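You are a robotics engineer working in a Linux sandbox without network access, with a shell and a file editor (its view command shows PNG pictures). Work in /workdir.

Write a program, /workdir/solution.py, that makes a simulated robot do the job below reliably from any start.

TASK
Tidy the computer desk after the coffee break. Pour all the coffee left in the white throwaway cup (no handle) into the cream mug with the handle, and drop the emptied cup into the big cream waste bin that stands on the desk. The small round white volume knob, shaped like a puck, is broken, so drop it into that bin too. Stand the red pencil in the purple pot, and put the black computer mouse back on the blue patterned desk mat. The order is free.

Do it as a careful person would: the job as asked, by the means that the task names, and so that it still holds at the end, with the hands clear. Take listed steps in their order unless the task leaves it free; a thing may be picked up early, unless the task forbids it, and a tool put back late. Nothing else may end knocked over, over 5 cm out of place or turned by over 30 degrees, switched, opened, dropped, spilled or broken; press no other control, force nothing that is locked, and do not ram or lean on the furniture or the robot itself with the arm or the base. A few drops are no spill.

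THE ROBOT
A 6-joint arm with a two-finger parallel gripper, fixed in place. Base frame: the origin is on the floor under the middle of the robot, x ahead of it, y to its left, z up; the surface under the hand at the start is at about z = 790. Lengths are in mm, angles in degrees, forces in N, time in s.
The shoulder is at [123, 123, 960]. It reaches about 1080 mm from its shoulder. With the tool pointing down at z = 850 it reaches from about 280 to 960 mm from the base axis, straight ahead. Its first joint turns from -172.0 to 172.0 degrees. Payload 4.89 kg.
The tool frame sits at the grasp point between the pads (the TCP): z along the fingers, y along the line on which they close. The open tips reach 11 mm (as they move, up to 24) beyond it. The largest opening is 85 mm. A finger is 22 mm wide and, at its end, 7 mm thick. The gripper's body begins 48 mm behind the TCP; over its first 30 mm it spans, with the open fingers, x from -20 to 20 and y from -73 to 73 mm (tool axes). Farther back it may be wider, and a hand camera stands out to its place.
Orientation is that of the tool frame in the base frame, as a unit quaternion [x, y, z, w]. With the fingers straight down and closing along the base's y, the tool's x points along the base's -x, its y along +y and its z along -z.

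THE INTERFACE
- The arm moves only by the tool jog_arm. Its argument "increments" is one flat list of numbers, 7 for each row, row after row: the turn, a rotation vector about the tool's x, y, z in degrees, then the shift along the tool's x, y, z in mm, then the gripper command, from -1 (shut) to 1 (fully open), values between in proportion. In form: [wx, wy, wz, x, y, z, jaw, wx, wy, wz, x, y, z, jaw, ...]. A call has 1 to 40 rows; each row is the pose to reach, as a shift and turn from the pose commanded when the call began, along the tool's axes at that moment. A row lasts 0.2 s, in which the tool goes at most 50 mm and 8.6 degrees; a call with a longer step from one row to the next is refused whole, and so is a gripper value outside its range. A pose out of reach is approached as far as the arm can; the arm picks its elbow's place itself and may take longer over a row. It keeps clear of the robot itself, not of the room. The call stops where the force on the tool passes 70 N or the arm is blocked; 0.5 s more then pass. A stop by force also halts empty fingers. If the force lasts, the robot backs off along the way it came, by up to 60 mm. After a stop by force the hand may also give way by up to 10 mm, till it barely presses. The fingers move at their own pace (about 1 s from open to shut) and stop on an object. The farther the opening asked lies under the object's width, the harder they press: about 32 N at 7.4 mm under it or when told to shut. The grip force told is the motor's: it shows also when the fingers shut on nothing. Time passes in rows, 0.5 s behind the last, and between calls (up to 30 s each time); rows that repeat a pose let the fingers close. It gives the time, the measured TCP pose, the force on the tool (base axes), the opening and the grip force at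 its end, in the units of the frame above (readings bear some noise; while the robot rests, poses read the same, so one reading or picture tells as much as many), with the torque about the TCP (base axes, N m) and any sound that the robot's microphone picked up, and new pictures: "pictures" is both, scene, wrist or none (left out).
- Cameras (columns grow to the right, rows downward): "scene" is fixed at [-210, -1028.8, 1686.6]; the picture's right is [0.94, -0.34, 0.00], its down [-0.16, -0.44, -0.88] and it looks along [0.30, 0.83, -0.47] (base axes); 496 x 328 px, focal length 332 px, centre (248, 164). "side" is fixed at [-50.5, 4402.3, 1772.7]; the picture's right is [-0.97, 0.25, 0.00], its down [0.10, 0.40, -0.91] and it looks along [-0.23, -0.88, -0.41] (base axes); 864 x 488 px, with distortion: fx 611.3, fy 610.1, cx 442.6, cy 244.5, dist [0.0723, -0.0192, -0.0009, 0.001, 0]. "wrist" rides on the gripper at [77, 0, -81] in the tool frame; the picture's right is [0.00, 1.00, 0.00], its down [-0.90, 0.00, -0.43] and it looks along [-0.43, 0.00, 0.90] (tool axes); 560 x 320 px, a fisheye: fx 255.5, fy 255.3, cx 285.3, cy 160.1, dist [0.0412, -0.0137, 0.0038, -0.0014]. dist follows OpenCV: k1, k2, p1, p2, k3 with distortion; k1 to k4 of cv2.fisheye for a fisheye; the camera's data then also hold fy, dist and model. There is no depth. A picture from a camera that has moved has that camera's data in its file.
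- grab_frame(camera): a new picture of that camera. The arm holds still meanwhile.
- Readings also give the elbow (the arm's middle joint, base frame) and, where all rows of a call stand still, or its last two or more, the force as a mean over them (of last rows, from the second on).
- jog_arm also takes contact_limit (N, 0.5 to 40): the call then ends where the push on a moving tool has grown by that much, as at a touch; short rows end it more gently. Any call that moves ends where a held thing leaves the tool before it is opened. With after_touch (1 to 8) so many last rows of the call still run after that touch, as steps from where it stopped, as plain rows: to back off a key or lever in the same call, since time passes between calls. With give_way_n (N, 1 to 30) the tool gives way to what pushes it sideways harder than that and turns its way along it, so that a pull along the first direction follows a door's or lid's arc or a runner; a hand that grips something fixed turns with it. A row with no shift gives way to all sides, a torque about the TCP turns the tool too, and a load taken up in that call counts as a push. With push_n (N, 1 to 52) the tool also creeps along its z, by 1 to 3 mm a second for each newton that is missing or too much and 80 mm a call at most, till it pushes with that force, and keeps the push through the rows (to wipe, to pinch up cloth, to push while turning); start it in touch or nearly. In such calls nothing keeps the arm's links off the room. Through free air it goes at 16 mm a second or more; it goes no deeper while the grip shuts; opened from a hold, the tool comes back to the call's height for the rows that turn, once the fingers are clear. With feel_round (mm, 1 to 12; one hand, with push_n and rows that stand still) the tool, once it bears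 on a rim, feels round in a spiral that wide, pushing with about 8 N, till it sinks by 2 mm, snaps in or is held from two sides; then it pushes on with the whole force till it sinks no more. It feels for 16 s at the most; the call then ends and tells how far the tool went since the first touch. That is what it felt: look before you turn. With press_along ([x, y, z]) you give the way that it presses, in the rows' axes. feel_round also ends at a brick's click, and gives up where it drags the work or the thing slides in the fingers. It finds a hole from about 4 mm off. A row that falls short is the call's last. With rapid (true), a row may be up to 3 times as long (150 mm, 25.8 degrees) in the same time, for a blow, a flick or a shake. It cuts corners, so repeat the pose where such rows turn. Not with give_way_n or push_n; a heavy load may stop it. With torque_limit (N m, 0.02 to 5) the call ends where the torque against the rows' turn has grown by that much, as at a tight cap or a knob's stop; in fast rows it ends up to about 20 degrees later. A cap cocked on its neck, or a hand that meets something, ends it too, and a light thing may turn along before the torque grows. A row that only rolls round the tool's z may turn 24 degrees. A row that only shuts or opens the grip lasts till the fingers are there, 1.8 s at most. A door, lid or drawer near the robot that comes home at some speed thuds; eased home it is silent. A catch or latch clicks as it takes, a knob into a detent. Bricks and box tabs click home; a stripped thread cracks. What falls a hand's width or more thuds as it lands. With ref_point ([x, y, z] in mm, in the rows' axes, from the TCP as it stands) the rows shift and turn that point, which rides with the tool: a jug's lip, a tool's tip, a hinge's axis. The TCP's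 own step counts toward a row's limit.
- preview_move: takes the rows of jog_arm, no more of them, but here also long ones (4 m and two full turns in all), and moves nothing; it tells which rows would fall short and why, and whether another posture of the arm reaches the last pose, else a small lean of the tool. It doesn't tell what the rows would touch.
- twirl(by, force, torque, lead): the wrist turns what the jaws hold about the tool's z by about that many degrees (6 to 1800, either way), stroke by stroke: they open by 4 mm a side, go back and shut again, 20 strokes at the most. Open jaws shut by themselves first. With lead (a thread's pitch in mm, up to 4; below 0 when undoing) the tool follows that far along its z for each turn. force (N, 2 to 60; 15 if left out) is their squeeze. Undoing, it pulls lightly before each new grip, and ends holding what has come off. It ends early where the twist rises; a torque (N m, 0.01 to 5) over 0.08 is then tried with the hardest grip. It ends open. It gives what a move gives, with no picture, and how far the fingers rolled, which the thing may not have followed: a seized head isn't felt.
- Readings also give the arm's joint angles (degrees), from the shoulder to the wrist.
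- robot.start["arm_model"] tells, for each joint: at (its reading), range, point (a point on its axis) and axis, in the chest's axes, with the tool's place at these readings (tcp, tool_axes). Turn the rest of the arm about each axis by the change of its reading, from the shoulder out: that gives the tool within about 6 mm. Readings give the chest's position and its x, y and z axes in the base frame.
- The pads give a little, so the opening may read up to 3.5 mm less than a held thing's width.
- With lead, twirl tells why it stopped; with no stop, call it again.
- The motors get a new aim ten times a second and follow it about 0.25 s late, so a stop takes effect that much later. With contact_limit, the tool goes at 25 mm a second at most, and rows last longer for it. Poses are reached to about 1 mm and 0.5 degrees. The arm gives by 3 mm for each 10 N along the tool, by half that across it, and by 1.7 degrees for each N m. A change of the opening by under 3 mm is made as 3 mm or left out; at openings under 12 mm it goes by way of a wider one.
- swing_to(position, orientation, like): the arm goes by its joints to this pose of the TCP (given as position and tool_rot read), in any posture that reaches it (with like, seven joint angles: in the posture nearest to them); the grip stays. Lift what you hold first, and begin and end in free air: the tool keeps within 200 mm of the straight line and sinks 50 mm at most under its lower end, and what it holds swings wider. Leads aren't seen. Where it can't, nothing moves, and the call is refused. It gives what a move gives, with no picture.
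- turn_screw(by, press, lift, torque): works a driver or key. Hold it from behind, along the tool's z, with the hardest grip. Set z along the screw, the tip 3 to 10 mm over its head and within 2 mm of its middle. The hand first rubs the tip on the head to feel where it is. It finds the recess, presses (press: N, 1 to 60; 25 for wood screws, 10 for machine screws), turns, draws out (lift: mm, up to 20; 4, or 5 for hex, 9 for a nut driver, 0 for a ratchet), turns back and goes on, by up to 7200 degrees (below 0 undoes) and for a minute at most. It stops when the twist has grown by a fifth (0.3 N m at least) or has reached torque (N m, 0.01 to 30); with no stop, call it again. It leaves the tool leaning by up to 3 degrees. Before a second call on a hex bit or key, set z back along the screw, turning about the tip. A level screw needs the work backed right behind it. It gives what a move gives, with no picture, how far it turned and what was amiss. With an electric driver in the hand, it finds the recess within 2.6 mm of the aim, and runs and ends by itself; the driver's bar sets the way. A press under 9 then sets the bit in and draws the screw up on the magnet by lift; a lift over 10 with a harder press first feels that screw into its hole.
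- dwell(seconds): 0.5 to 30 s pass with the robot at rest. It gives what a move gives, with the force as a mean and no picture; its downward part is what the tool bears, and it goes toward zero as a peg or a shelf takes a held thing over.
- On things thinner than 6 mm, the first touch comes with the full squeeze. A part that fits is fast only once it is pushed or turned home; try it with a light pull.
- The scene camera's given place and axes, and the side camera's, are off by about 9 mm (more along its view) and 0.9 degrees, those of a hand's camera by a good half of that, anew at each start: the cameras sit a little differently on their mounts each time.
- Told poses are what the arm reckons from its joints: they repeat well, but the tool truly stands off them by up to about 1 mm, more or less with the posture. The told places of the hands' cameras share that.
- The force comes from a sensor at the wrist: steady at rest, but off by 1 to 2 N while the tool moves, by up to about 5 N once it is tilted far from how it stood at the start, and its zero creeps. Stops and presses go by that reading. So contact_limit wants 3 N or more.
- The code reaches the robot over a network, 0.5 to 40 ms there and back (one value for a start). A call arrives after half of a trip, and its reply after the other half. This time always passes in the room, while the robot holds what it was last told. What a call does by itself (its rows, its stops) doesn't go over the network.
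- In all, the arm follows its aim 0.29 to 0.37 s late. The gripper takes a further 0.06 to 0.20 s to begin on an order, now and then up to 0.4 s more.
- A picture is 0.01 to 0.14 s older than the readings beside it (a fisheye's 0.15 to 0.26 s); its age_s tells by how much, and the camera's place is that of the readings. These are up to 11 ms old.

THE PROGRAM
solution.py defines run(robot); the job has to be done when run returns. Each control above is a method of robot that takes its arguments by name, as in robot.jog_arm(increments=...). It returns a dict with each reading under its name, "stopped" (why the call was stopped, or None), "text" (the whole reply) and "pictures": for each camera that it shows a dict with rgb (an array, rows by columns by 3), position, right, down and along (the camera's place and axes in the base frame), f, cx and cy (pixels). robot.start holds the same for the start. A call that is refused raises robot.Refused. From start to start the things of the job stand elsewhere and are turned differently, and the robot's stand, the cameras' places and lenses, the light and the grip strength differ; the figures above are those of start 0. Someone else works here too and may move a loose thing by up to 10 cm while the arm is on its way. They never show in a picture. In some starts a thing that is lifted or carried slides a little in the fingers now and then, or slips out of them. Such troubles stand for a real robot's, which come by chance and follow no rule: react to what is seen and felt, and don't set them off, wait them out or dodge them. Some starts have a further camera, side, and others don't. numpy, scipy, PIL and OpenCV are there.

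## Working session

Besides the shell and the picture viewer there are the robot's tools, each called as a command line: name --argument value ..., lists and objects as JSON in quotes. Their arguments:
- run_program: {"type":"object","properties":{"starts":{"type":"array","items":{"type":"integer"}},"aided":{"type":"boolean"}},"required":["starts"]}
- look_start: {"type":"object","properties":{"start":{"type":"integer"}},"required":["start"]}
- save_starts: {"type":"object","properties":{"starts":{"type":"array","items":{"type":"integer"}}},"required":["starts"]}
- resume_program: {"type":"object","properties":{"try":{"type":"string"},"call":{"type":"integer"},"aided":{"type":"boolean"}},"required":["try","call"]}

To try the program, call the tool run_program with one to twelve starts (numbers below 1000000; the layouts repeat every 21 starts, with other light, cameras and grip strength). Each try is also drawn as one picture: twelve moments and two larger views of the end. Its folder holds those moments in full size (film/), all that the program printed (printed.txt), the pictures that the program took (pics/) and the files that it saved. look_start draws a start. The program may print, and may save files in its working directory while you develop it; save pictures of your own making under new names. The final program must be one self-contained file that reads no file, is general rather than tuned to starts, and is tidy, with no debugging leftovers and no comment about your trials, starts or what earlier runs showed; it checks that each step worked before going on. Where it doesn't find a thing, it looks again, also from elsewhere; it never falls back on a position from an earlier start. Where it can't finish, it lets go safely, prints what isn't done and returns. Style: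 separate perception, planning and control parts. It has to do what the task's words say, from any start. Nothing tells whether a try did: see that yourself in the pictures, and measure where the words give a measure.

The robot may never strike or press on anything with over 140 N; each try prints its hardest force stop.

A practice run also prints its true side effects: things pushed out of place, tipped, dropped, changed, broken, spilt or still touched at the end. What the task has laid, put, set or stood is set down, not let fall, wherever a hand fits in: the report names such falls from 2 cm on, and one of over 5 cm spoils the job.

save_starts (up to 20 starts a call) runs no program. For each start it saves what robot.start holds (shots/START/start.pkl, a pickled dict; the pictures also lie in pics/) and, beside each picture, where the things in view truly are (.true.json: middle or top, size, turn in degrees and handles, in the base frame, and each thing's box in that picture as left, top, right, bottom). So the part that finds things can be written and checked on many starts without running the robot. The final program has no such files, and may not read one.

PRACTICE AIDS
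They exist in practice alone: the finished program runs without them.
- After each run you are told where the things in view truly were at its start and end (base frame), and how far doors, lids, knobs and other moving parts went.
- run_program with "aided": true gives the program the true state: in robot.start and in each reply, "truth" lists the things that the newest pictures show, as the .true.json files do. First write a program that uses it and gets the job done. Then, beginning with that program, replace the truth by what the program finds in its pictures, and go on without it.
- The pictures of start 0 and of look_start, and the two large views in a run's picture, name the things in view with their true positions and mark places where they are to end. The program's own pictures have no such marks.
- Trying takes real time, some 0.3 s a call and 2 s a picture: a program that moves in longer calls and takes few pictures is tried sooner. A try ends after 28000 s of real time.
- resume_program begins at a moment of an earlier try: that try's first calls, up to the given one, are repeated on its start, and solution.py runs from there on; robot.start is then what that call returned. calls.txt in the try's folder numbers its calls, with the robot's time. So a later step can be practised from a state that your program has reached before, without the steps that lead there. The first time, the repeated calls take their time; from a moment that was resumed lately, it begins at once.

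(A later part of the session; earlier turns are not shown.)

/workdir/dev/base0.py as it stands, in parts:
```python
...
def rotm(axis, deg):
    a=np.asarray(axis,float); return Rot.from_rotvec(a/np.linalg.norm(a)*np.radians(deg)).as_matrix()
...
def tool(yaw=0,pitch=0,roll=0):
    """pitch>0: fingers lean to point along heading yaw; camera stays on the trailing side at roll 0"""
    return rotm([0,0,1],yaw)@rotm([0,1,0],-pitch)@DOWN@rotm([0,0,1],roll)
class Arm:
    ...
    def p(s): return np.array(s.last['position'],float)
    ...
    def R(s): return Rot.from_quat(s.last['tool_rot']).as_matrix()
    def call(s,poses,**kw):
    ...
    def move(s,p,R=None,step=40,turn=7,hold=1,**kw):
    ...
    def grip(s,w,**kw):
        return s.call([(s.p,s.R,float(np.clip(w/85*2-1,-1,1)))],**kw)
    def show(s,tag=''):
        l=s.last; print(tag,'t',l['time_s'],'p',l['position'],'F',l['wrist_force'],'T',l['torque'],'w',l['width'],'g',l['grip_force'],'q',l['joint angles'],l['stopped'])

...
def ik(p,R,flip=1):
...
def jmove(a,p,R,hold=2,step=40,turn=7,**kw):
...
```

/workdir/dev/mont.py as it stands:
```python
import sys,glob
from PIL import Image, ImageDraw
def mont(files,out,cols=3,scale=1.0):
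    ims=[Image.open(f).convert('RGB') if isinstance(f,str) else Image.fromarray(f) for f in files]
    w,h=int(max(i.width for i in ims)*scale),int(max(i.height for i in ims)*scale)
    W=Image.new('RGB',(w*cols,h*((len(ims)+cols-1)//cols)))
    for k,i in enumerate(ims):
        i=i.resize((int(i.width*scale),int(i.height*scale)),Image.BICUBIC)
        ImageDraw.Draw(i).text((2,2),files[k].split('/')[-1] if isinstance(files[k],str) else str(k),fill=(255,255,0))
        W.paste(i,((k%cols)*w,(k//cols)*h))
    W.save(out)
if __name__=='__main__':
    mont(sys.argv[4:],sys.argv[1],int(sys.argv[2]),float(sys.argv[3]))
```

View /workdir/view/a.png

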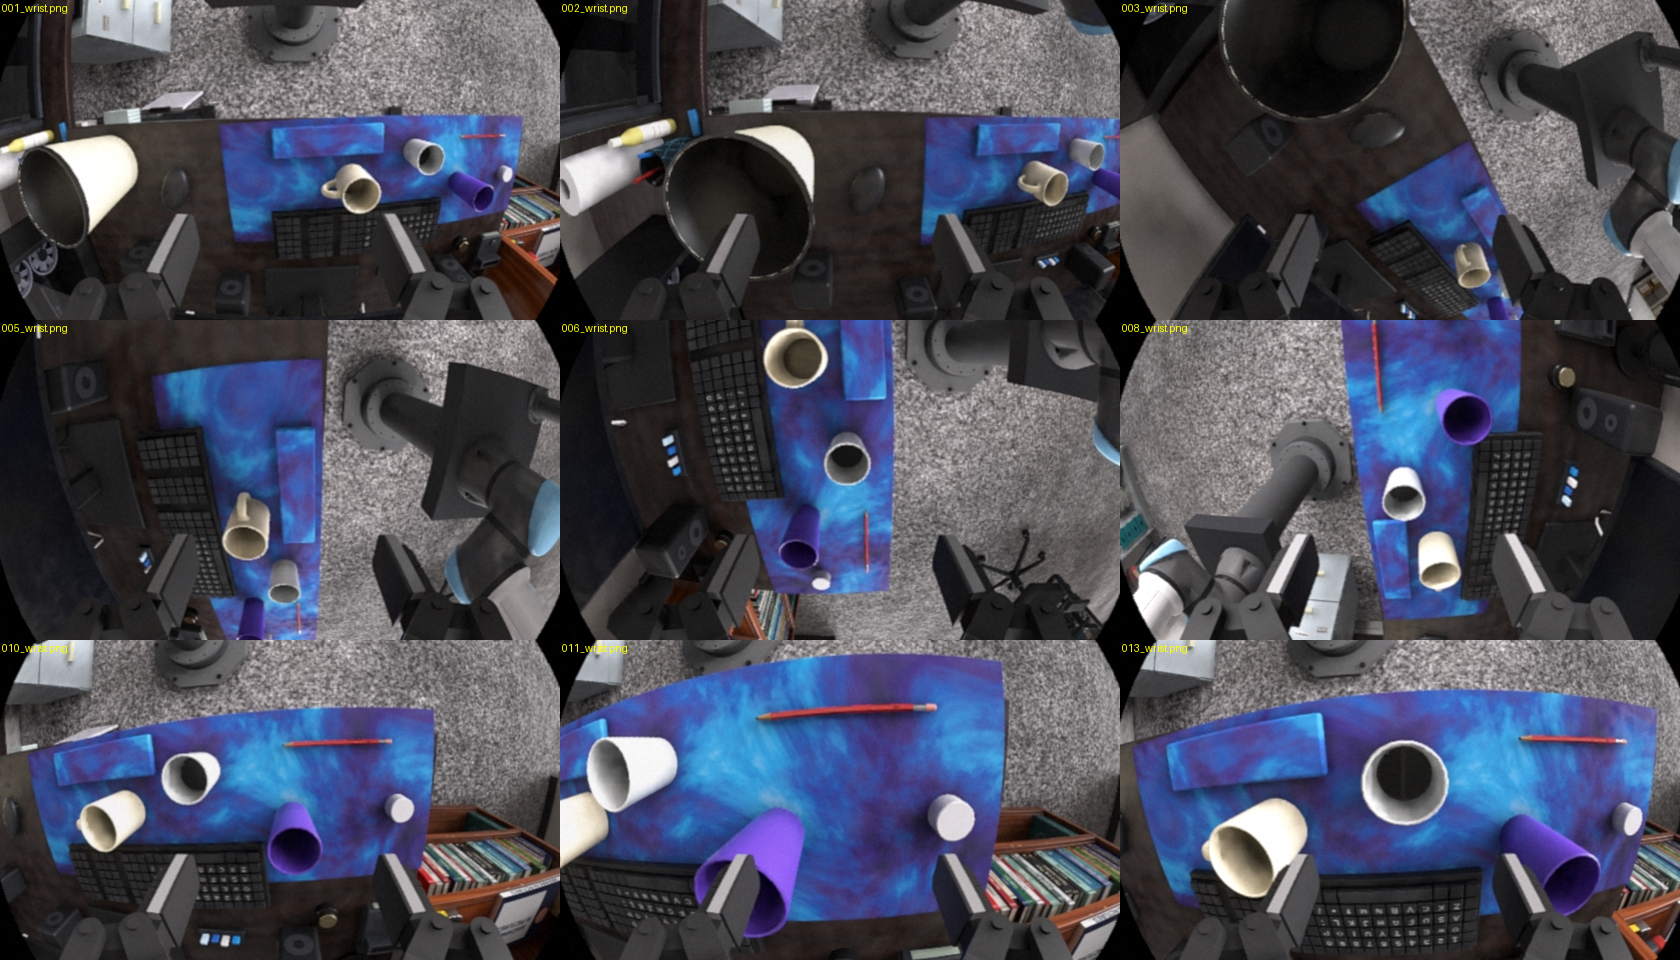

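View /workdir/view/b.png

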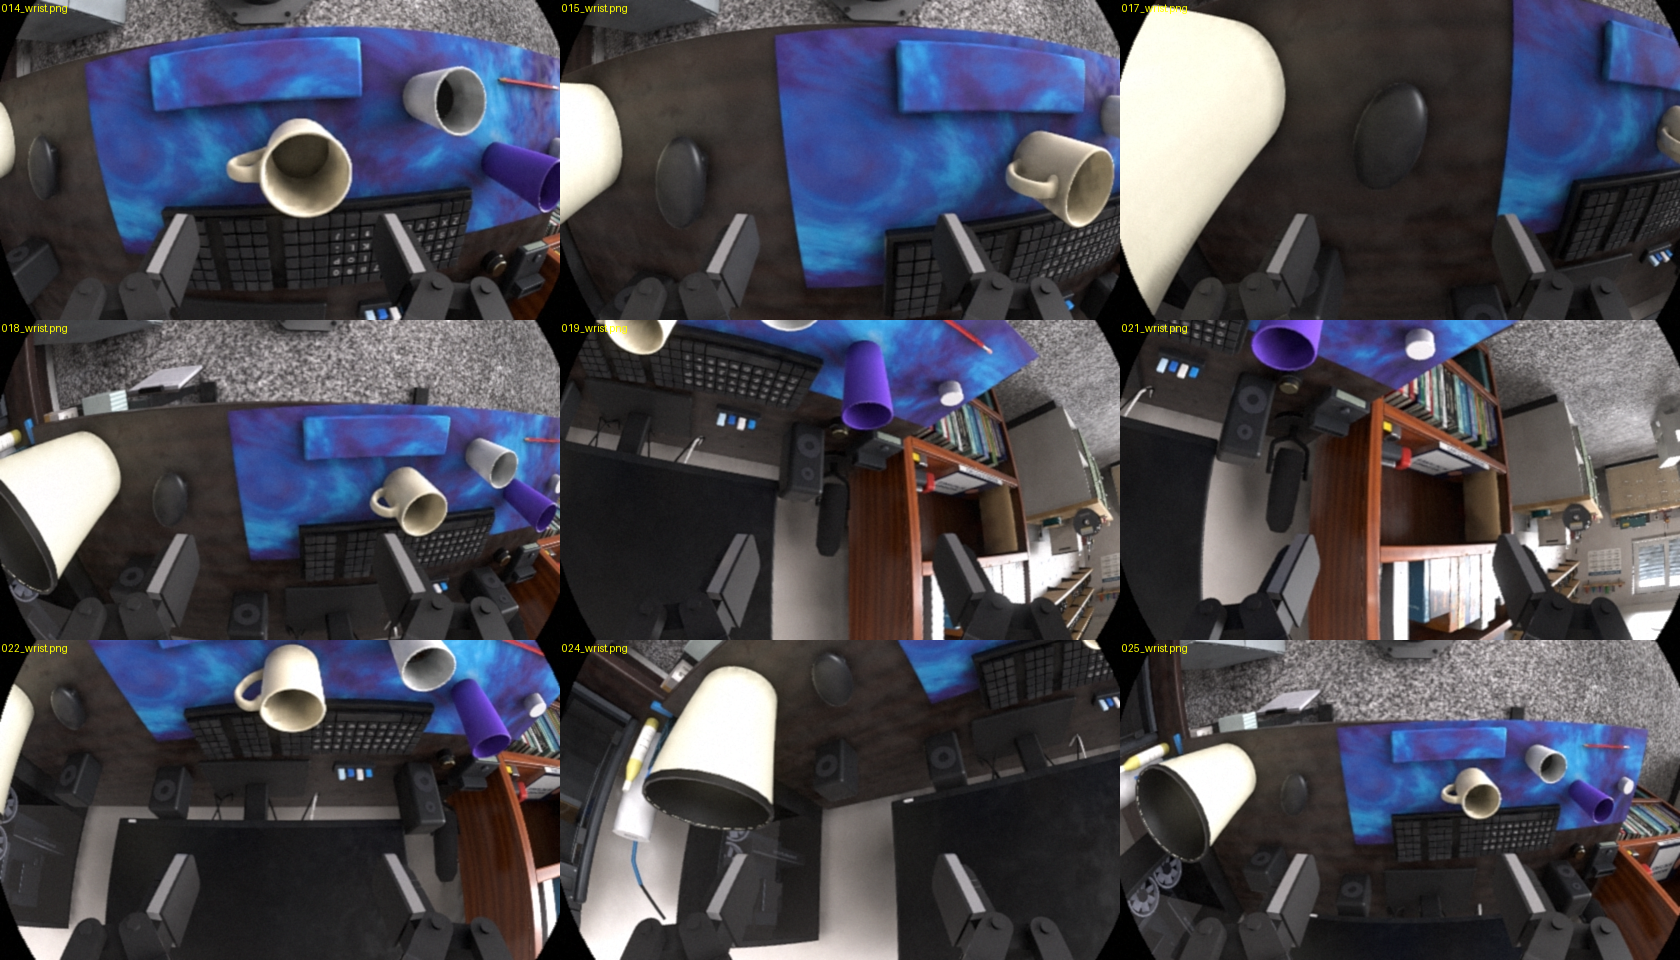

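```bash
cd /workdir; cat > dev/cam0.py <<'E'
import numpy as np, cv2, pickle
from scipy.spatial.transform import Rotation as Rot
from scipy.optimize import least_squares
class View:
    def __init__(s,pic):
        s.rgb=pic['rgb']; s.p0=np.array(pic['position'],float)
        M=np.c_[pic['right'],pic['down'],pic['along']]; U,_,V=np.linalg.svd(M); s.R0=U@V
        s.f=np.array([pic['f'],pic.get('fy',pic['f'])]); s.c=np.array([pic['cx'],pic['cy']]); s.k=np.array(pic.get('dist',[0,0,0,0]))
        s.fix(np.zeros(6))
    def fix(s,d):
        s.p=s.p0+s.R0@d[:3]; s.R=s.R0@Rot.from_rotvec(np.radians(d[3:6])).as_matrix()
    def bend(s,t):
        t2=t*t;k=s.k; return t*(1+t2*(k[0]+t2*(k[1]+t2*(k[2]+t2*k[3]))))
    def project(s,P):
        C=(np.asarray(P,float)-s.p)@s.R; r=np.hypot(C[...,0],C[...,1])+1e-9
        t=np.minimum(np.arctan2(r,C[...,2]),1.5)
        return s.c+s.f*C[...,:2]*(s.bend(t)/r)[...,None]
    def local(s,uv):
        m=(np.asarray(uv,float)-s.c)/s.f; rd=np.hypot(m[...,0],m[...,1])+1e-9
        T=np.linspace(0,1.5,600); t=np.interp(rd,s.bend(T),T)
        return np.concatenate([m*(np.sin(t)/rd)[...,None],np.cos(t)[...,None]],-1)
    def ray(s,uv): return s.local(uv)@s.R.T
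    def hit(s,uv,z):
        d=s.ray(uv); return s.p+d*((z-s.p[2])/d[...,2])[...,None]
    def ortho(s,x0,x1,y0,y1,z,mm=1.0,img=None):
        X,Y=np.meshgrid(np.arange(x0,x1,mm),np.arange(y0,y1,mm),indexing='ij')
        uv=s.project(np.stack([X,Y,np.full_like(X,z,float)],-1)).astype(np.float32)
        return cv2.remap(s.rgb if img is None else img,uv[...,0],uv[...,1],cv2.INTER_LINEAR)
def load(run):
    L=pickle.load(open(f'/workdir/runs/{run}/log.pkl','rb'))
    return L,[View(l['pictures']['wrist']) for l in L if 'wrist' in l.get('pictures',{})]
E
cat > dev/t.py <<'E'
import sys,time; sys.path.insert(0,'dev')
from cam0 import *
L,V=load('004_start0')
sift=cv2.SIFT_create(contrastThreshold=0.015)
t0=time.time()
F=[]
for v in V:
    g=cv2.cvtColor(v.rgb,cv2.COLOR_RGB2GRAY)
    k,d=sift.detectAndCompute(g,None); uv=np.array([a.pt for a in k])-0.25
    F.append((uv,d))
print(time.time()-t0,[len(f[0]) for f in F])
bf=cv2.BFMatcher()
M=[]
for i in range(len(V)):
  for j in range(i):
    m=[a for a,b in bf.knnMatch(F[i][1],F[j][1],k=2) if a.distance<0.7*b.distance]
    if not m: continue
    a=F[i][0][[x.queryIdx for x in m]]; b=F[j][0][[x.trainIdx for x in m]]
    ra,rb=V[i].ray(a),V[j].ray(b); B=V[j].p-V[i].p; B/=np.linalg.norm(B)
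    n=np.cross(B,ra); e=np.sum(n*rb,1)/np.linalg.norm(n,axis=1)
    ok=(np.abs(e)<0.05)&(np.linalg.norm(a-b,axis=1)>3)
    if ok.sum()>5: M.append((i,j,V[i].local(a[ok]),V[j].local(b[ok])))
print(len(M),sum(len(m[2]) for m in M))
def res(d,MM):
    for v in V: v.fix(d)
    out=[]
    for i,j,a,b in MM:
        ra,rb=a@V[i].R.T,b@V[j].R.T; B=V[j].p-V[i].p; B/=np.linalg.norm(B)
        na,nb=np.cross(B,ra),np.cross(B,rb)
        out.append(255*np.sum(na*rb,1)/np.sqrt(np.sum(na**2,1)+np.sum(nb**2,1)))
    return np.concatenate(out)
for MM in [M,[m for m in M if m[0]<8],[m for m in M if m[1]>=8]]:
    r=least_squares(res,np.zeros(6),args=(MM,),loss='cauchy',f_scale=0.5)
    print(np.round(r.x,2),np.median(np.abs(r.fun)),np.median(np.abs(res(np.zeros(6),MM))),len(r.fun), np.sqrt(np.diag(np.linalg.inv(r.jac.T@r.jac)))*0.5)
r=least_squares(res,np.zeros(6),args=(M,),loss='cauchy',f_scale=0.5)
np.save('dev/cal4.npy',r.x)
E
python3 dev/t.py
```

```text
1.4096238613128662 [2634, 3006, 2317, 1938, 2301, 2964, 2553, 2927, 1996, 2285, 1853, 1334, 493, 2571, 1642, 1899, 1116, 885, 2839]
138 22258
[ 0.38 -3.91  1.79 -0.43  0.14  0.08] 0.12961322763507213 0.2717773789596226 22258 [0.10081588 0.11582762 0.15127269 0.00556296 0.00479828 0.00554091]
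[ 0.84 -3.41 -0.03 -0.42  0.11  0.11] 0.10298242713031683 0.3468176817351912 7476 [0.168748   0.25894931 0.48106889 0.00977244 0.00760307 0.01004945]
[ 1.84 -4.28  1.2  -0.48  0.08  0.05] 0.16032524008533938 0.2720826708049322 4011 [0.57488322 0.37532113 0.23495172 0.02398285 0.01933771 0.01654909]
```

```bash
cd /workdir; cat > dev/t.py <<'E'
import sys,time; sys.path.insert(0,'dev')
from cam0 import *
from mont import mont
L,V=load('004_start0')
d=np.load('dev/cal4.npy')
for v in V: v.fix(d)
def circ(x,y,z,r):
    a=np.linspace(0,2*np.pi,80); return np.c_[x+r*np.cos(a),y+r*np.sin(a),np.full(80,z)]
def crop(v,curves,S=420,pad=1.25):
    uv=[v.project(c) for c in curves]; A=np.vstack(uv); c=(A.min(0)+A.max(0))/2; h=(A.max(0)-A.min(0)).max()/2*pad
    s=S/(2*h); M=np.array([[s,0,S/2-s*c[0]],[0,s,S/2-s*c[1]]])
    g=(255*(v.rgb/255.)**0.7).astype(np.uint8)
    im=cv2.warpAffine(g,M,(S,S),flags=cv2.INTER_CUBIC)
    for u in uv:
        for p in (u*s+M[:,2])[::2]: cv2.circle(im,(int(p[0]*16),int(p[1]*16)),16,(0,255,0),-1,cv2.LINE_AA,4)
    return im
out=[]
cup=[circ(498,266,793,26),circ(498,266,873,35)]
for i in (8,9,10,6): out.append(crop(V[i],cup))
mug=[circ(570,111,793,39),circ(570,111,888,39)]
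for i in (9,10,11,16): out.append(crop(V[i],mug))
pot=[circ(580,411,793,30),circ(580,411,903,30)]
for i in (7,8,6,14): out.append(crop(V[i],pot))
mont(out,'view/a.png',4)
E
python3 dev/t.py
```

```text
(no output)
```

View /workdir/view/a.png

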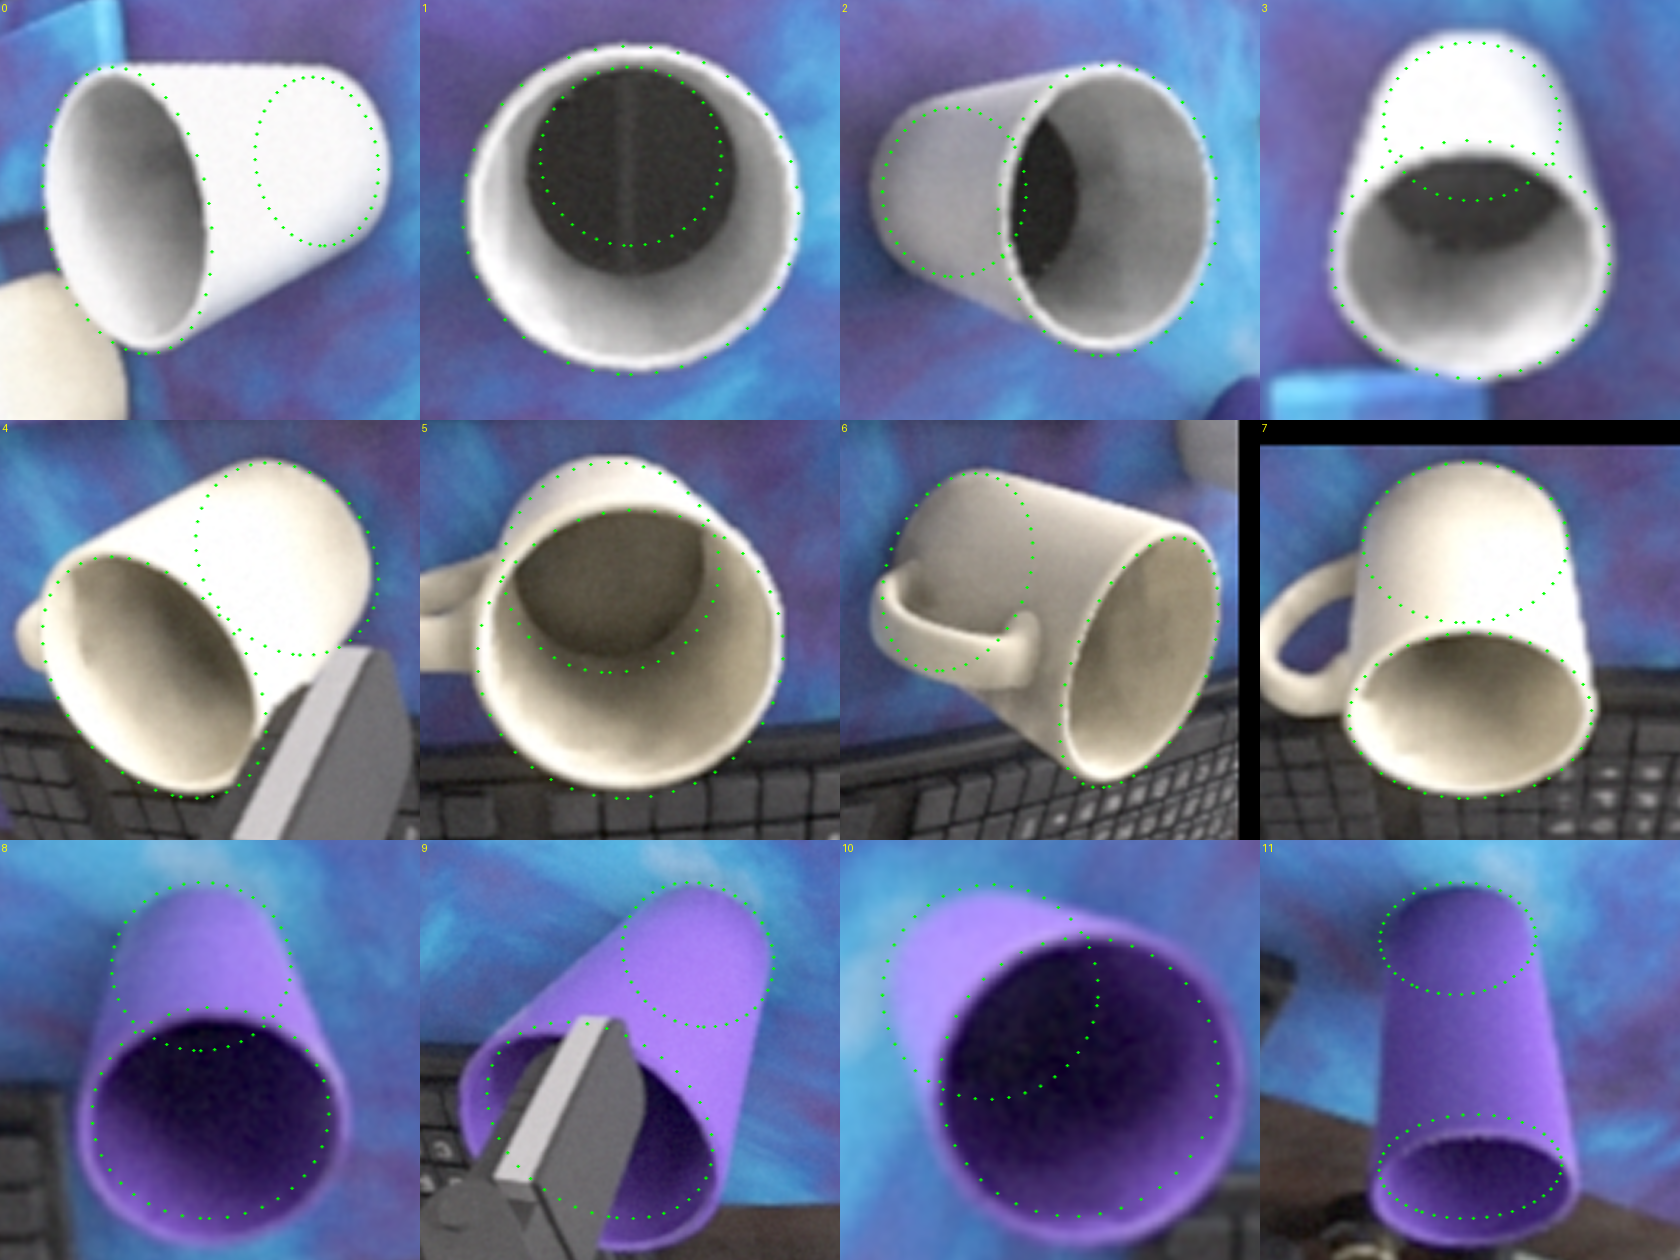

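```bash
cd /workdir; cat > dev/ex2.py <<'E'
def thing(a,n):
    for l in reversed([a.r.start]+a.log):
        for t in l.get('truth',[]):
            if t['name']==n: return t
def run(robot):
    a=Arm(robot)
    c=np.array(thing(a,'mixing cup')['centre']); m=thing(a,'mug'); h=np.array(m['handles'][0])-m['centre']; h[2]=0
    mug=np.array(m['centre'])-19*h/np.linalg.norm(h); mug[2]=888
    psi,al=-55,25
    R=tool(psi,90-al); fw=np.array([np.cos(np.radians(psi)),np.sin(np.radians(psi)),0]); side=np.cross(Z,fw)
    g=np.array([c[0],c[1],793+52.])-3*fw
    jmove(a,g-70*R[:,2]+120*Z,R,pictures='wrist'); a.show()
    a.move(g-70*R[:,2],R,pictures='wrist'); a.show()
    a.move(g,R,step=15,hold=2,pictures='wrist'); a.show()
    for w in (72,68,65,62):
        a.grip(w); a.show(f'w{w}'); print(thing(a,'mixing cup'))
    r=robot.dwell(seconds=1); print(r['text'])
    a.move(g+30*Z,R,step=8,hold=4,pictures='wrist'); a.show(); print(a.last['mean force'],thing(a,'mixing cup'))
    lip=np.array([c[0],c[1],873])+35*fw; lt=R.T@(lip-g)
    def pose(th):
        Rt=rotm(side,th)@R
        hh=10+min(85,27/np.tan(np.radians(min(th+4,90))))
        L=mug-12*fw+hh*Z
        return L-Rt@lt,Rt
    p,_=pose(0)
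    a.move([g[0],g[1],p[2]],R,step=12)
    a.move(p,R,step=12,hold=4,pictures='wrist'); a.show(); print(a.last['mean force'])
    th=0
    for t1 in (30,50,60,70,80,90,105,120):
        P=[pose(t) for t in np.arange(th+2,t1+.1,2)]
        P+=[pose(t1)]*3
        a.call(P,pictures='wrist'); th=t1; a.show(f'tilt {t1}'); print(a.last.get('mean force'),thing(a,'mixing cup'), a.last['text'].split('chest axes')[-1][50:])
    r=robot.dwell(seconds=2); 
    a.call([pose(t) for t in np.arange(115,-1,-5)]+[pose(0)]*4,pictures='wrist'); a.show(); print(a.last['mean force'])
    b=thing(a,'cream waste bin'); print(b)
    a.move(a.p+[0,0,150],R)
    jmove(a,[560,-150,1150],tool(-90,45),pictures='both'); a.show();print(thing(a,'cream waste bin'))
    pickle.dump([robot.start]+a.log,open('log.pkl','wb'))
E
cat dev/base0.py dev/ex2.py > solution.py
```

```text
(no output)
```

run_program --starts '[0]' --aided true

```text
start 0: the program crashed; ended at 22 s after 11 calls; force stops 0; side effects: cup is still touched; picture: runs/005_start0/film.png
truly, at the start (base frame, mm): mixing cup middle [498.0, 266.0, 833.0], turned -177.0 degrees; mug middle [569.0, 92.0, 840.0], turned -87.0 degrees; volume knob middle [559.0, 590.0, 807.0], turned -177.0 degrees; pencil middle [455.0, 484.0, 797.0], turned -87.0 degrees; printed pot top [580.0, 411.0, 797.0], turned -177.0 degrees; fan test stand middle [-909.0, 3494.0, 893.0], turned 0.0 degrees; computer mouse middle [592.0, -306.0, 808.0], turned 70.0 degrees; desk mat middle [565.0, 240.0, 791.0], turned -177.0 degrees
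truly, at the end (base frame, mm): mixing cup middle [511.0, 232.0, 944.0], turned -176.0 degrees; mug middle [569.0, 92.0, 840.0], turned -87.0 degrees; volume knob middle [559.0, 590.0, 807.0], turned -177.0 degrees; printed pot top [580.0, 411.0, 797.0], turned -177.0 degrees; fan test stand middle [-909.0, 3494.0, 893.0], turned 0.0 degrees; computer mouse middle [592.0, -306.0, 808.0], turned 70.0 degrees; desk mat middle [565.0, 240.0, 791.0], turned -177.0 degrees; printed pot middle [580.0, 411.0, 853.0], turned -177.0 degrees; wrist rest middle [476.0, 54.0, 799.0], turned -177.0 degrees; keyboard middle [701.0, 148.0, 808.0], turned -87.0 degrees; memory stick middle [843.0, 232.0, 819.0], turned -90.0 degrees; memory stick middle [843.0, 254.0, 815.0], turned -90.0 degrees; memory stick middle [843.0, 276.0, 819.0], turned -90.0 degrees; memory stick middle [843.0, 298.0, 815.0], turned -90.0 degrees; memory stick hub middle [845.0, 265.0, 798.0], turned -90.0 degrees; ink bottle middle [778.0, 480.0, 808.0], turned 180.0 degrees
1.1, 34.3, 0.0, 116.3, 137.5, 154.2, 104.5] None
w72 t 10.0 p [496.0, 268.8, 844.1] F [-1.9, -2.7, 0.6] T [0.22, -0.13, 0.43] w 72.4 g 0.1 q [41.1, 34.3, 0.0, 116.3, 137.5, 154.2, 104.5] None
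{'name': 'mixing cup', 'centre': [498.0, 266.0, 833.0], 'size': [70.0, 70.0, 80.0], 'yaw': -177.0, 'tilt': 0, 'foot_top_z': [793.0, 873.0]}
w68 t 11.1 p [496.1, 268.8, 844.9] F [-2.1, -2.2, 0.8] T [0.2, -0.13, 0.41] w 68.4 g 0.0 q [41.1, 34.2, 0.0, 116.3, 137.4, 154.2, 104.5] None
{'name': 'mixing cup', 'centre': [498.0, 266.0, 833.0], 'size': [70.0, 70.0, 80.0], 'yaw': -177.0, 'tilt': 0, 'foot_top_z': [793.0, 873.0]}
w65 t 12.6 p [496.1, 268.8, 844.8] F [-2.1, -2.3, 0.6] T [0.2, -0.15, 0.43] w 65.2 g 0.0 q [41.1, 34.2, 0.0, 116.3, 137.4, 154.2, 104.5] None
{'name': 'mixing cup', 'centre': [498.0, 266.0, 833.0], 'size': [70.0, 70.0, 80.0], 'yaw': -177.0, 'tilt': 0, 'foot_top_z': [793.0, 873.0]}
w62 t 14.2 p [496.1, 269.0, 845.0] F [-2.2, -1.5, 1.3] T [0.17, -0.13, 0.41] w 64.1 g 6.4 q [41.1, 34.2, 0.0, 116.3, 137.3, 154.2, 104.5] None
{'name': 'mixing cup', 'centre': [498.0, 266.0, 833.0], 'size': [70.0, 70.0, 80.0], 'yaw': -177.0, 'tilt': 0, 'foot_top_z': [793.0, 873.0]}
time_s: 15.7
position: [496.1, 268.9, 845.0]
tool_rot: [0.39, 0.748, -0.249, 0.475]
wrist_force: [-2.3, -1.9, 1.3]
mean force: [-2.1, -1.63, 1.32]
torque: [0.16, -0.17, 0.44]
width: 64.1
grip_force: 6.0
joint angles: [41.1, 34.2, 0.0, 116.3, 137.3, 154.2, 104.5]
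elbow: [235.1, 161.9, 1311.0]
chest position: [-0.0, -0.0, 960.2]
chest axes: [[1.0, 0.0, 0.0], [0.0, 1.0, 0.0], [0.0, 0.0, 1.0]]
 t 18.0 p [496.8, 268.4, 874.0] F [-2.3, -2.5, -0.7] T [0.15, -0.2, 0.44] w 64.1 g 6.2 q [41.0, 30.5, 0.0, 116.0, 133.6, 154.2, 104.3] None
[-2.14, -2.58, -0.85] {'name': 'mixing cup', 'centre': [499.0, 265.0, 862.0], 'size': [70.0, 70.0, 80.0], 'yaw': -176.0, 'tilt': 0, 'foot_top_z': [822.0, 903.0]}
 t 22.0 p [508.3, 234.9, 955.5] F [-1.5, -2.7, -0.3] T [0.2, -0.11, 0.39] w 64.1 g 6.2 q [37.3, 20.2, 0.0, 118.2, 134.1, 154.8, 94.8] None
Traceback (most recent call last):
  File "solution.py", line 112, in run
    a.move(p,R,step=12,hold=4,pictures='wrist'); a.show(); print(a.last['mean force'])
                                                                 ~~~~~~^^^^^^^^^^^^^^
KeyError: 'mean force'
```

```bash
cd /workdir; sed -i "s/a.last\['mean force'\]/a.last.get('mean force')/g; s/for w in (72,68,65,62)/for w in (68,62,59)/" dev/ex2.py; cat dev/base0.py dev/ex2.py > solution.py
```

```text
(no output)
```

run_program --starts '[0]' --aided true

```text
start 0: the program crashed; ended at 20 s after 11 calls; force stops 0; side effects: cup is still touched; picture: runs/006_start0/film.png
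truly, at the start (base frame, mm): mixing cup middle [498.0, 266.0, 833.0], turned -177.0 degrees; mug middle [569.0, 92.0, 840.0], turned -87.0 degrees; volume knob middle [559.0, 590.0, 807.0], turned -177.0 degrees; pencil middle [455.0, 484.0, 797.0], turned -87.0 degrees; printed pot top [580.0, 411.0, 797.0], turned -177.0 degrees; fan test stand middle [-909.0, 3494.0, 893.0], turned 0.0 degrees; computer mouse middle [592.0, -306.0, 808.0], turned 70.0 degrees; desk mat middle [565.0, 240.0, 791.0], turned -177.0 degrees
truly, at the end (base frame, mm): mixing cup middle [510.0, 233.0, 942.0], turned -176.0 degrees; mug middle [569.0, 92.0, 840.0], turned -87.0 degrees; volume knob middle [559.0, 590.0, 807.0], turned -177.0 degrees; printed pot top [580.0, 411.0, 797.0], turned -177.0 degrees; fan test stand middle [-909.0, 3494.0, 893.0], turned 0.0 degrees; computer mouse middle [592.0, -306.0, 808.0], turned 70.0 degrees; desk mat middle [565.0, 240.0, 791.0], turned -177.0 degrees; printed pot middle [580.0, 411.0, 853.0], turned -177.0 degrees; wrist rest middle [476.0, 54.0, 799.0], turned -177.0 degrees; keyboard middle [701.0, 148.0, 808.0], turned -87.0 degrees; memory stick middle [843.0, 232.0, 819.0], turned -90.0 degrees; memory stick middle [843.0, 254.0, 815.0], turned -90.0 degrees; memory stick middle [843.0, 276.0, 819.0], turned -90.0 degrees; memory stick middle [843.0, 298.0, 815.0], turned -90.0 degrees; memory stick hub middle [845.0, 265.0, 798.0], turned -90.0 degrees; ink bottle middle [778.0, 480.0, 808.0], turned 180.0 degrees
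0, 34.0, 0.0, 116.5, 137.6, 154.3, 104.3] None
{'name': 'mixing cup', 'centre': [498.0, 266.0, 833.0], 'size': [70.0, 70.0, 80.0], 'yaw': -177.0, 'tilt': 0, 'foot_top_z': [793.0, 873.0]}
w62 t 11.1 p [495.8, 268.0, 846.1] F [-1.8, -1.8, 1.4] T [0.18, -0.11, 0.41] w 64.4 g 5.1 q [41.0, 34.0, 0.0, 116.5, 137.4, 154.2, 104.3] None
{'name': 'mixing cup', 'centre': [498.0, 265.0, 833.0], 'size': [70.0, 70.0, 80.0], 'yaw': -177.0, 'tilt': 1, 'foot_top_z': [793.0, 874.0]}
w59 t 12.4 p [495.7, 268.2, 846.3] F [-2.2, -1.8, 1.7] T [0.23, -0.07, 0.42] w 63.4 g 14.8 q [41.0, 34.0, 0.0, 116.4, 137.2, 154.2, 104.4] None
{'name': 'mixing cup', 'centre': [498.0, 265.0, 833.0], 'size': [70.0, 70.0, 80.0], 'yaw': -177.0, 'tilt': 0, 'foot_top_z': [793.0, 874.0]}
time_s: 13.9
position: [495.7, 268.1, 846.3]
tool_rot: [0.39, 0.748, -0.249, 0.475]
wrist_force: [-2.2, -1.8, 1.6]
mean force: [-2.19, -1.71, 1.57]
torque: [0.18, -0.09, 0.43]
width: 63.4
grip_force: 14.0
joint angles: [41.0, 34.0, 0.0, 116.4, 137.3, 154.2, 104.4]
elbow: [235.1, 160.9, 1311.9]
chest position: [-0.0, -0.0, 960.2]
chest axes: [[1.0, 0.0, 0.0], [0.0, 1.0, 0.0], [0.0, 0.0, 1.0]]
 t 16.2 p [496.6, 268.8, 874.6] F [-2.2, -2.6, -0.8] T [0.14, -0.21, 0.44] w 63.4 g 14.5 q [41.0, 30.5, 0.0, 116.0, 133.4, 154.2, 104.3] None
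[-2.19, -2.73, -0.83] {'name': 'mixing cup', 'centre': [499.0, 266.0, 862.0], 'size': [70.0, 70.0, 80.0], 'yaw': -177.0, 'tilt': 1, 'foot_top_z': [821.0, 902.0]}
 t 19.9 p [507.9, 235.3, 955.3] F [-1.7, -2.6, -1.3] T [0.09, -0.2, 0.4] w 63.4 g 14.5 q [37.5, 20.4, 0.0, 118.3, 134.2, 155.3, 95.2] None
None
Traceback (most recent call last):
  File "solution.py", line 117, in run
    a.call(P,pictures='wrist'); th=t1; a.show(f'tilt {t1}'); print(a.last.get('mean force'),thing(a,'mixing cup'), a.last['text'].split('chest axes')[-1][50:])
    ~~~~~~^^^^^^^^^^^^^^^^^^^^
  File "solution.py", line 24, in call
    s.last=s.r.jog_arm(increments=[float(x) for x in rows],**kw)
           ~~~~~~~~~~~^^^^^^^^^^^^^^^^^^^^^^^^^^^^^^^^^^^^^^^^^^
Refused: row 1 steps farther than a row can; nothing moved
```

```bash
cd /workdir; cat > dev/ex3.py <<'E'
def prev(a,poses):
    p0,R0=a.p,a.R; rows=[]
    for q in poses:
        rows+=list(np.degrees(Rot.from_matrix(R0.T@q[1]).as_rotvec()))+list(R0.T@(q[0]-p0))+[0.4]
    return a.r.preview_move(increments=[float(x) for x in rows])['text']
def run(robot):
    a=Arm(robot); a.jaw=59/85*2-1
    print(robot.start['text'])
    print(prev(a,[(np.array([541,152,955.]),a.R)]))
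    for psi in (-90,-70,-55,-40,-25,-10,10):
      for al in (20,25,30,35,40):
        R=tool(psi,90-al); p=np.array([541,152,955.])
        print(psi,al,np.round(ik(p,R)),prev(a,[(a.p,tool(-55,40)),(p,tool(psi,40)),(p,R)])[:150].replace('\n',' '))
E
cat dev/base0.py dev/ex3.py > solution.py;  f=($(ls runs/006_start0/pics/*wrist.png)); python3 dev/mont.py view/a.png 3 1 ${f[@]:1:9} runs/006_start0/film/11*
```

```text
(no output)
```

resume_program --try "006_start0" --call 10

```text
start 0: the program ran to its end; ended at 21 s after 36 calls; force stops 0; side effects: cup is still touched; picture: runs/007_start0/film.png
truly, at the start (base frame, mm): mixing cup middle [498.0, 266.0, 833.0], turned -177.0 degrees; mug middle [569.0, 92.0, 840.0], turned -87.0 degrees; volume knob middle [559.0, 590.0, 807.0], turned -177.0 degrees; pencil middle [455.0, 484.0, 797.0], turned -87.0 degrees; printed pot top [580.0, 411.0, 797.0], turned -177.0 degrees; fan test stand middle [-909.0, 3494.0, 893.0], turned 0.0 degrees; computer mouse middle [592.0, -306.0, 808.0], turned 70.0 degrees; desk mat middle [565.0, 240.0, 791.0], turned -177.0 degrees
truly, at the end (base frame, mm): mixing cup middle [510.0, 233.0, 942.0], turned -176.0 degrees; mug middle [569.0, 92.0, 840.0], turned -87.0 degrees; volume knob middle [559.0, 590.0, 807.0], turned -177.0 degrees; printed pot top [580.0, 411.0, 797.0], turned -177.0 degrees; fan test stand middle [-909.0, 3494.0, 893.0], turned 0.0 degrees; computer mouse middle [592.0, -306.0, 808.0], turned 70.0 degrees; desk mat middle [565.0, 240.0, 791.0], turned -177.0 degrees; printed pot middle [580.0, 411.0, 853.0], turned -177.0 degrees; wrist rest middle [476.0, 54.0, 799.0], turned -177.0 degrees; keyboard middle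 [701.0, 148.0, 808.0], turned -87.0 degrees; memory stick middle [843.0, 232.0, 819.0], turned -90.0 degrees; memory stick middle [843.0, 254.0, 815.0], turned -90.0 degrees; memory stick middle [843.0, 276.0, 819.0], turned -90.0 degrees; memory stick middle [843.0, 298.0, 815.0], turned -90.0 degrees; memory stick hub middle [845.0, 265.0, 798.0], turned -90.0 degrees; ink bottle middle [778.0, 480.0, 808.0], turned 180.0 degrees
eaches the last pose from here; it does with the tool turned by [-4.0, 5.0, -14.0] degrees about the base axes)
-90 20 [ 26.  29.  94.  74. 148. 145.] every row is in reach
-90 25 [ 25.  27.  97.  81. 145. 138.] every row is in reach
-90 30 [ 24.  24.  98.  88. 142. 132.] every row is in reach
-90 35 [ 23.  22. 100.  93. 139. 127.] every row is in reach
-90 40 [ 22.  20. 102.  98. 135. 122.] every row is in reach
-70 20 [ 28.  22. 114. 115. 159. 112.] every row is in reach
-70 25 [ 27.  20. 114. 120. 154. 106.] every row is in reach
-70 30 [ 26.  19. 114. 123. 149. 102.] every row is in reach
-70 35 [ 25.  17. 115. 125. 145.  98.] every row is in reach
-70 40 [ 23.  15. 115. 126. 140.  95.] every row is in reach
-55 20 [ 28.  25. 125. 169. 159.  70.] would fall short: row 3 (row 3: the arm would meet the robot's body; short by 0.0 mm and 9.0 degrees; no clear posture reaches the last pose from here
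-55 25 [ 27.  21. 125. 163. 154.  72.] would fall short: row 3 (row 3: the arm would meet the robot's body; short by 0.0 mm and 4.0 degrees; no clear posture reaches the last pose from here
-55 30 [ 26.  18. 125. 159. 149.  72.] every row is in reach
-55 35 [ 24.  16. 124. 155. 144.  72.] every row is in reach
-55 40 [ 23.  14. 124. 151. 139.  72.] every row is in reach
-40 20 [ 26.  29. 131. 208. 149.  37.] every row is in reach
-40 25 [ 25.  24. 132. 198. 145.  42.] every row is in reach
-40 30 [ 24.  20. 132. 189. 141.  45.] every row is in reach
-40 35 [ 22.  16. 132. 181. 136.  47.] every row is in reach
-40 40 [ 21.  13. 131. 174. 132.  49.] every row is in reach
-25 20 [ 21.  29. 137. 229. 132.  19.] every row is in reach
-25 25 [ 20.  24. 138. 219. 130.  23.] every row is in reach
-25 30 [ 19.  20. 138. 209. 127.  26.] every row is in reach
-25 35 [ 18.  15. 138. 199. 124.  28.] every row is in reach
-25 40 [ 16.  11. 137. 190. 120.  29.] every row is in reach
-10 20 [ 12.  29. 144. 241. 111.   8.] every row is in reach
-10 25 [ 11.  23. 144. 231. 109.   9.] every row is in reach
-10 30 [ 11.  18. 144. 220. 108.  11.] every row is in reach
-10 35 [ 10.  13. 143. 210. 106.  12.] every row is in reach
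-10 40 [  9.   9. 142. 200. 105.  13.] every row is in reach
10 20 [ -5.  28. 150. 247.  76.  -5.] every row is in reach
10 25 [ -4.  22. 150. 236.  77.  -6.] every row is in reach
10 30 [ -4.  16. 150. 224.  78.  -7.] every row is in reach
10 35 [ -3.  11. 148. 213.  79.  -8.] every row is in reach
10 40 [ -3.   6. 146. 202.  80.  -8.] every row is in reach
```

View /workdir/view/a.png

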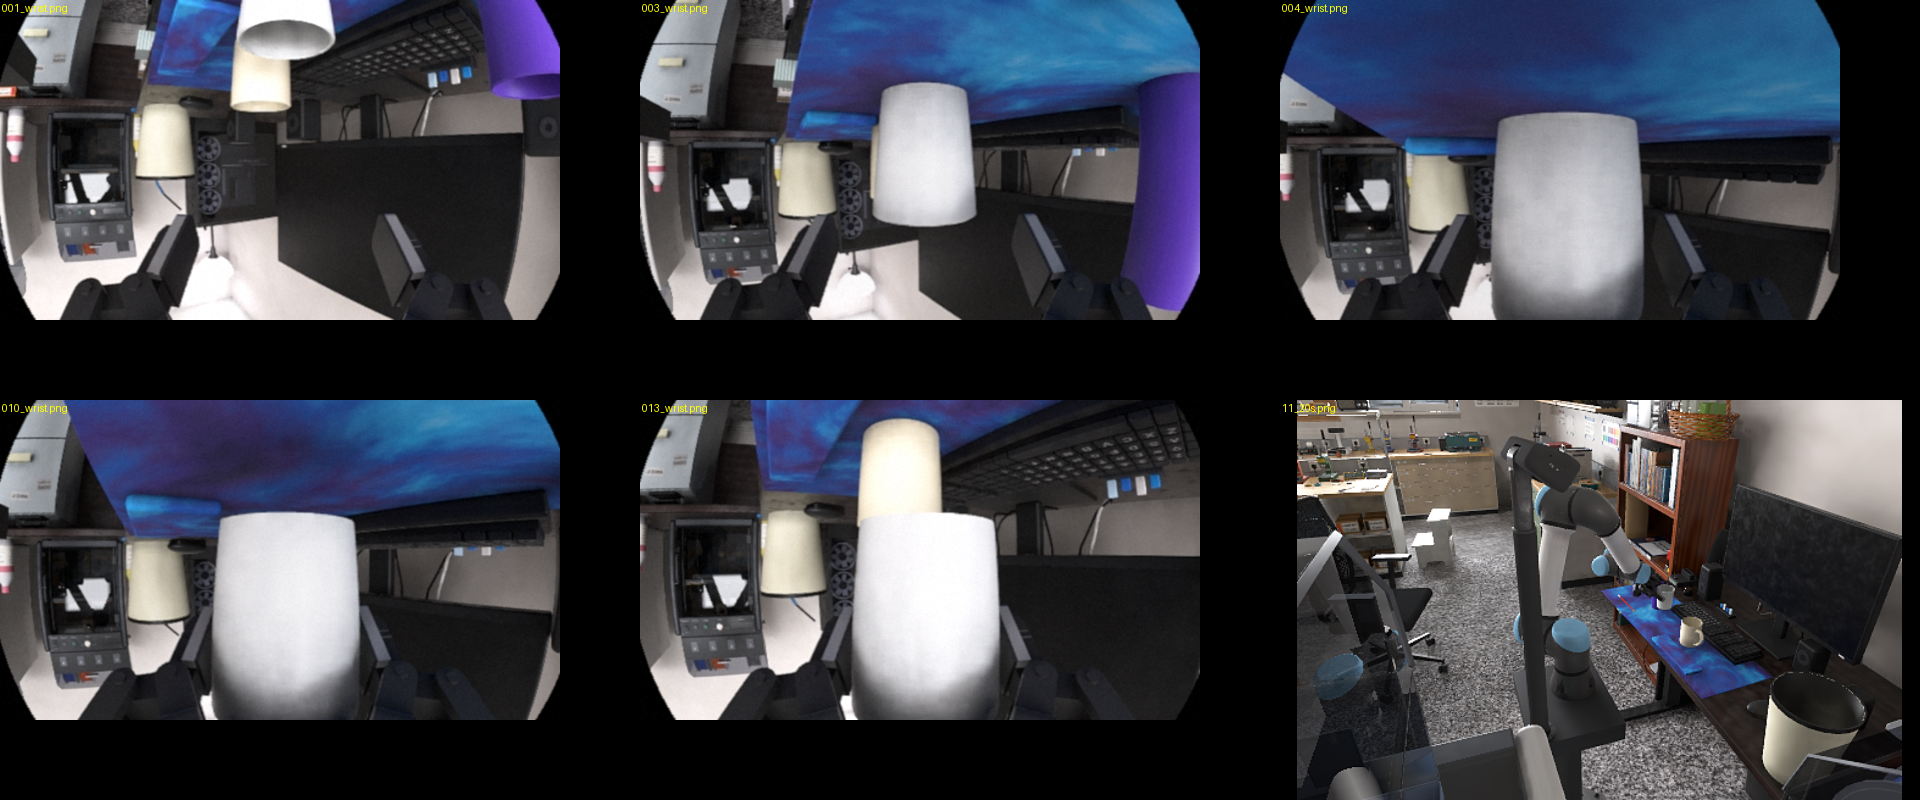

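```bash
cd /workdir; sed -i "s/psi,al=-55,25/psi,al=-70,28/; s/R=tool(psi,90-al);/R=tool(psi,90-al,180);/; s/tool(-90,45)/tool(-90,45,180)/" dev/ex2.py; cat dev/base0.py dev/ex2.py > solution.py; python3 - <<'E'
exec(open('/workdir/dev/base0.py').read())
print(ik(np.array([498,266,845.]),tool(-70,62,180)), ik(np.array([560,140,955.]),tool(-70,62,180)), ik(np.array([560,140,955.]),tool(-70,-58,180)))
E
```

```text
[ 38.9117201   34.34130908 105.65157065 108.62789783 146.64555412
 -53.8792482 ] [ 24.39860072  20.77246642 113.67190693 126.23654282 151.68424796
 -80.69496972] [ -18.82860276   20.80259331  100.42415527   76.1295623    48.65048082
 -146.6385616 ]
```

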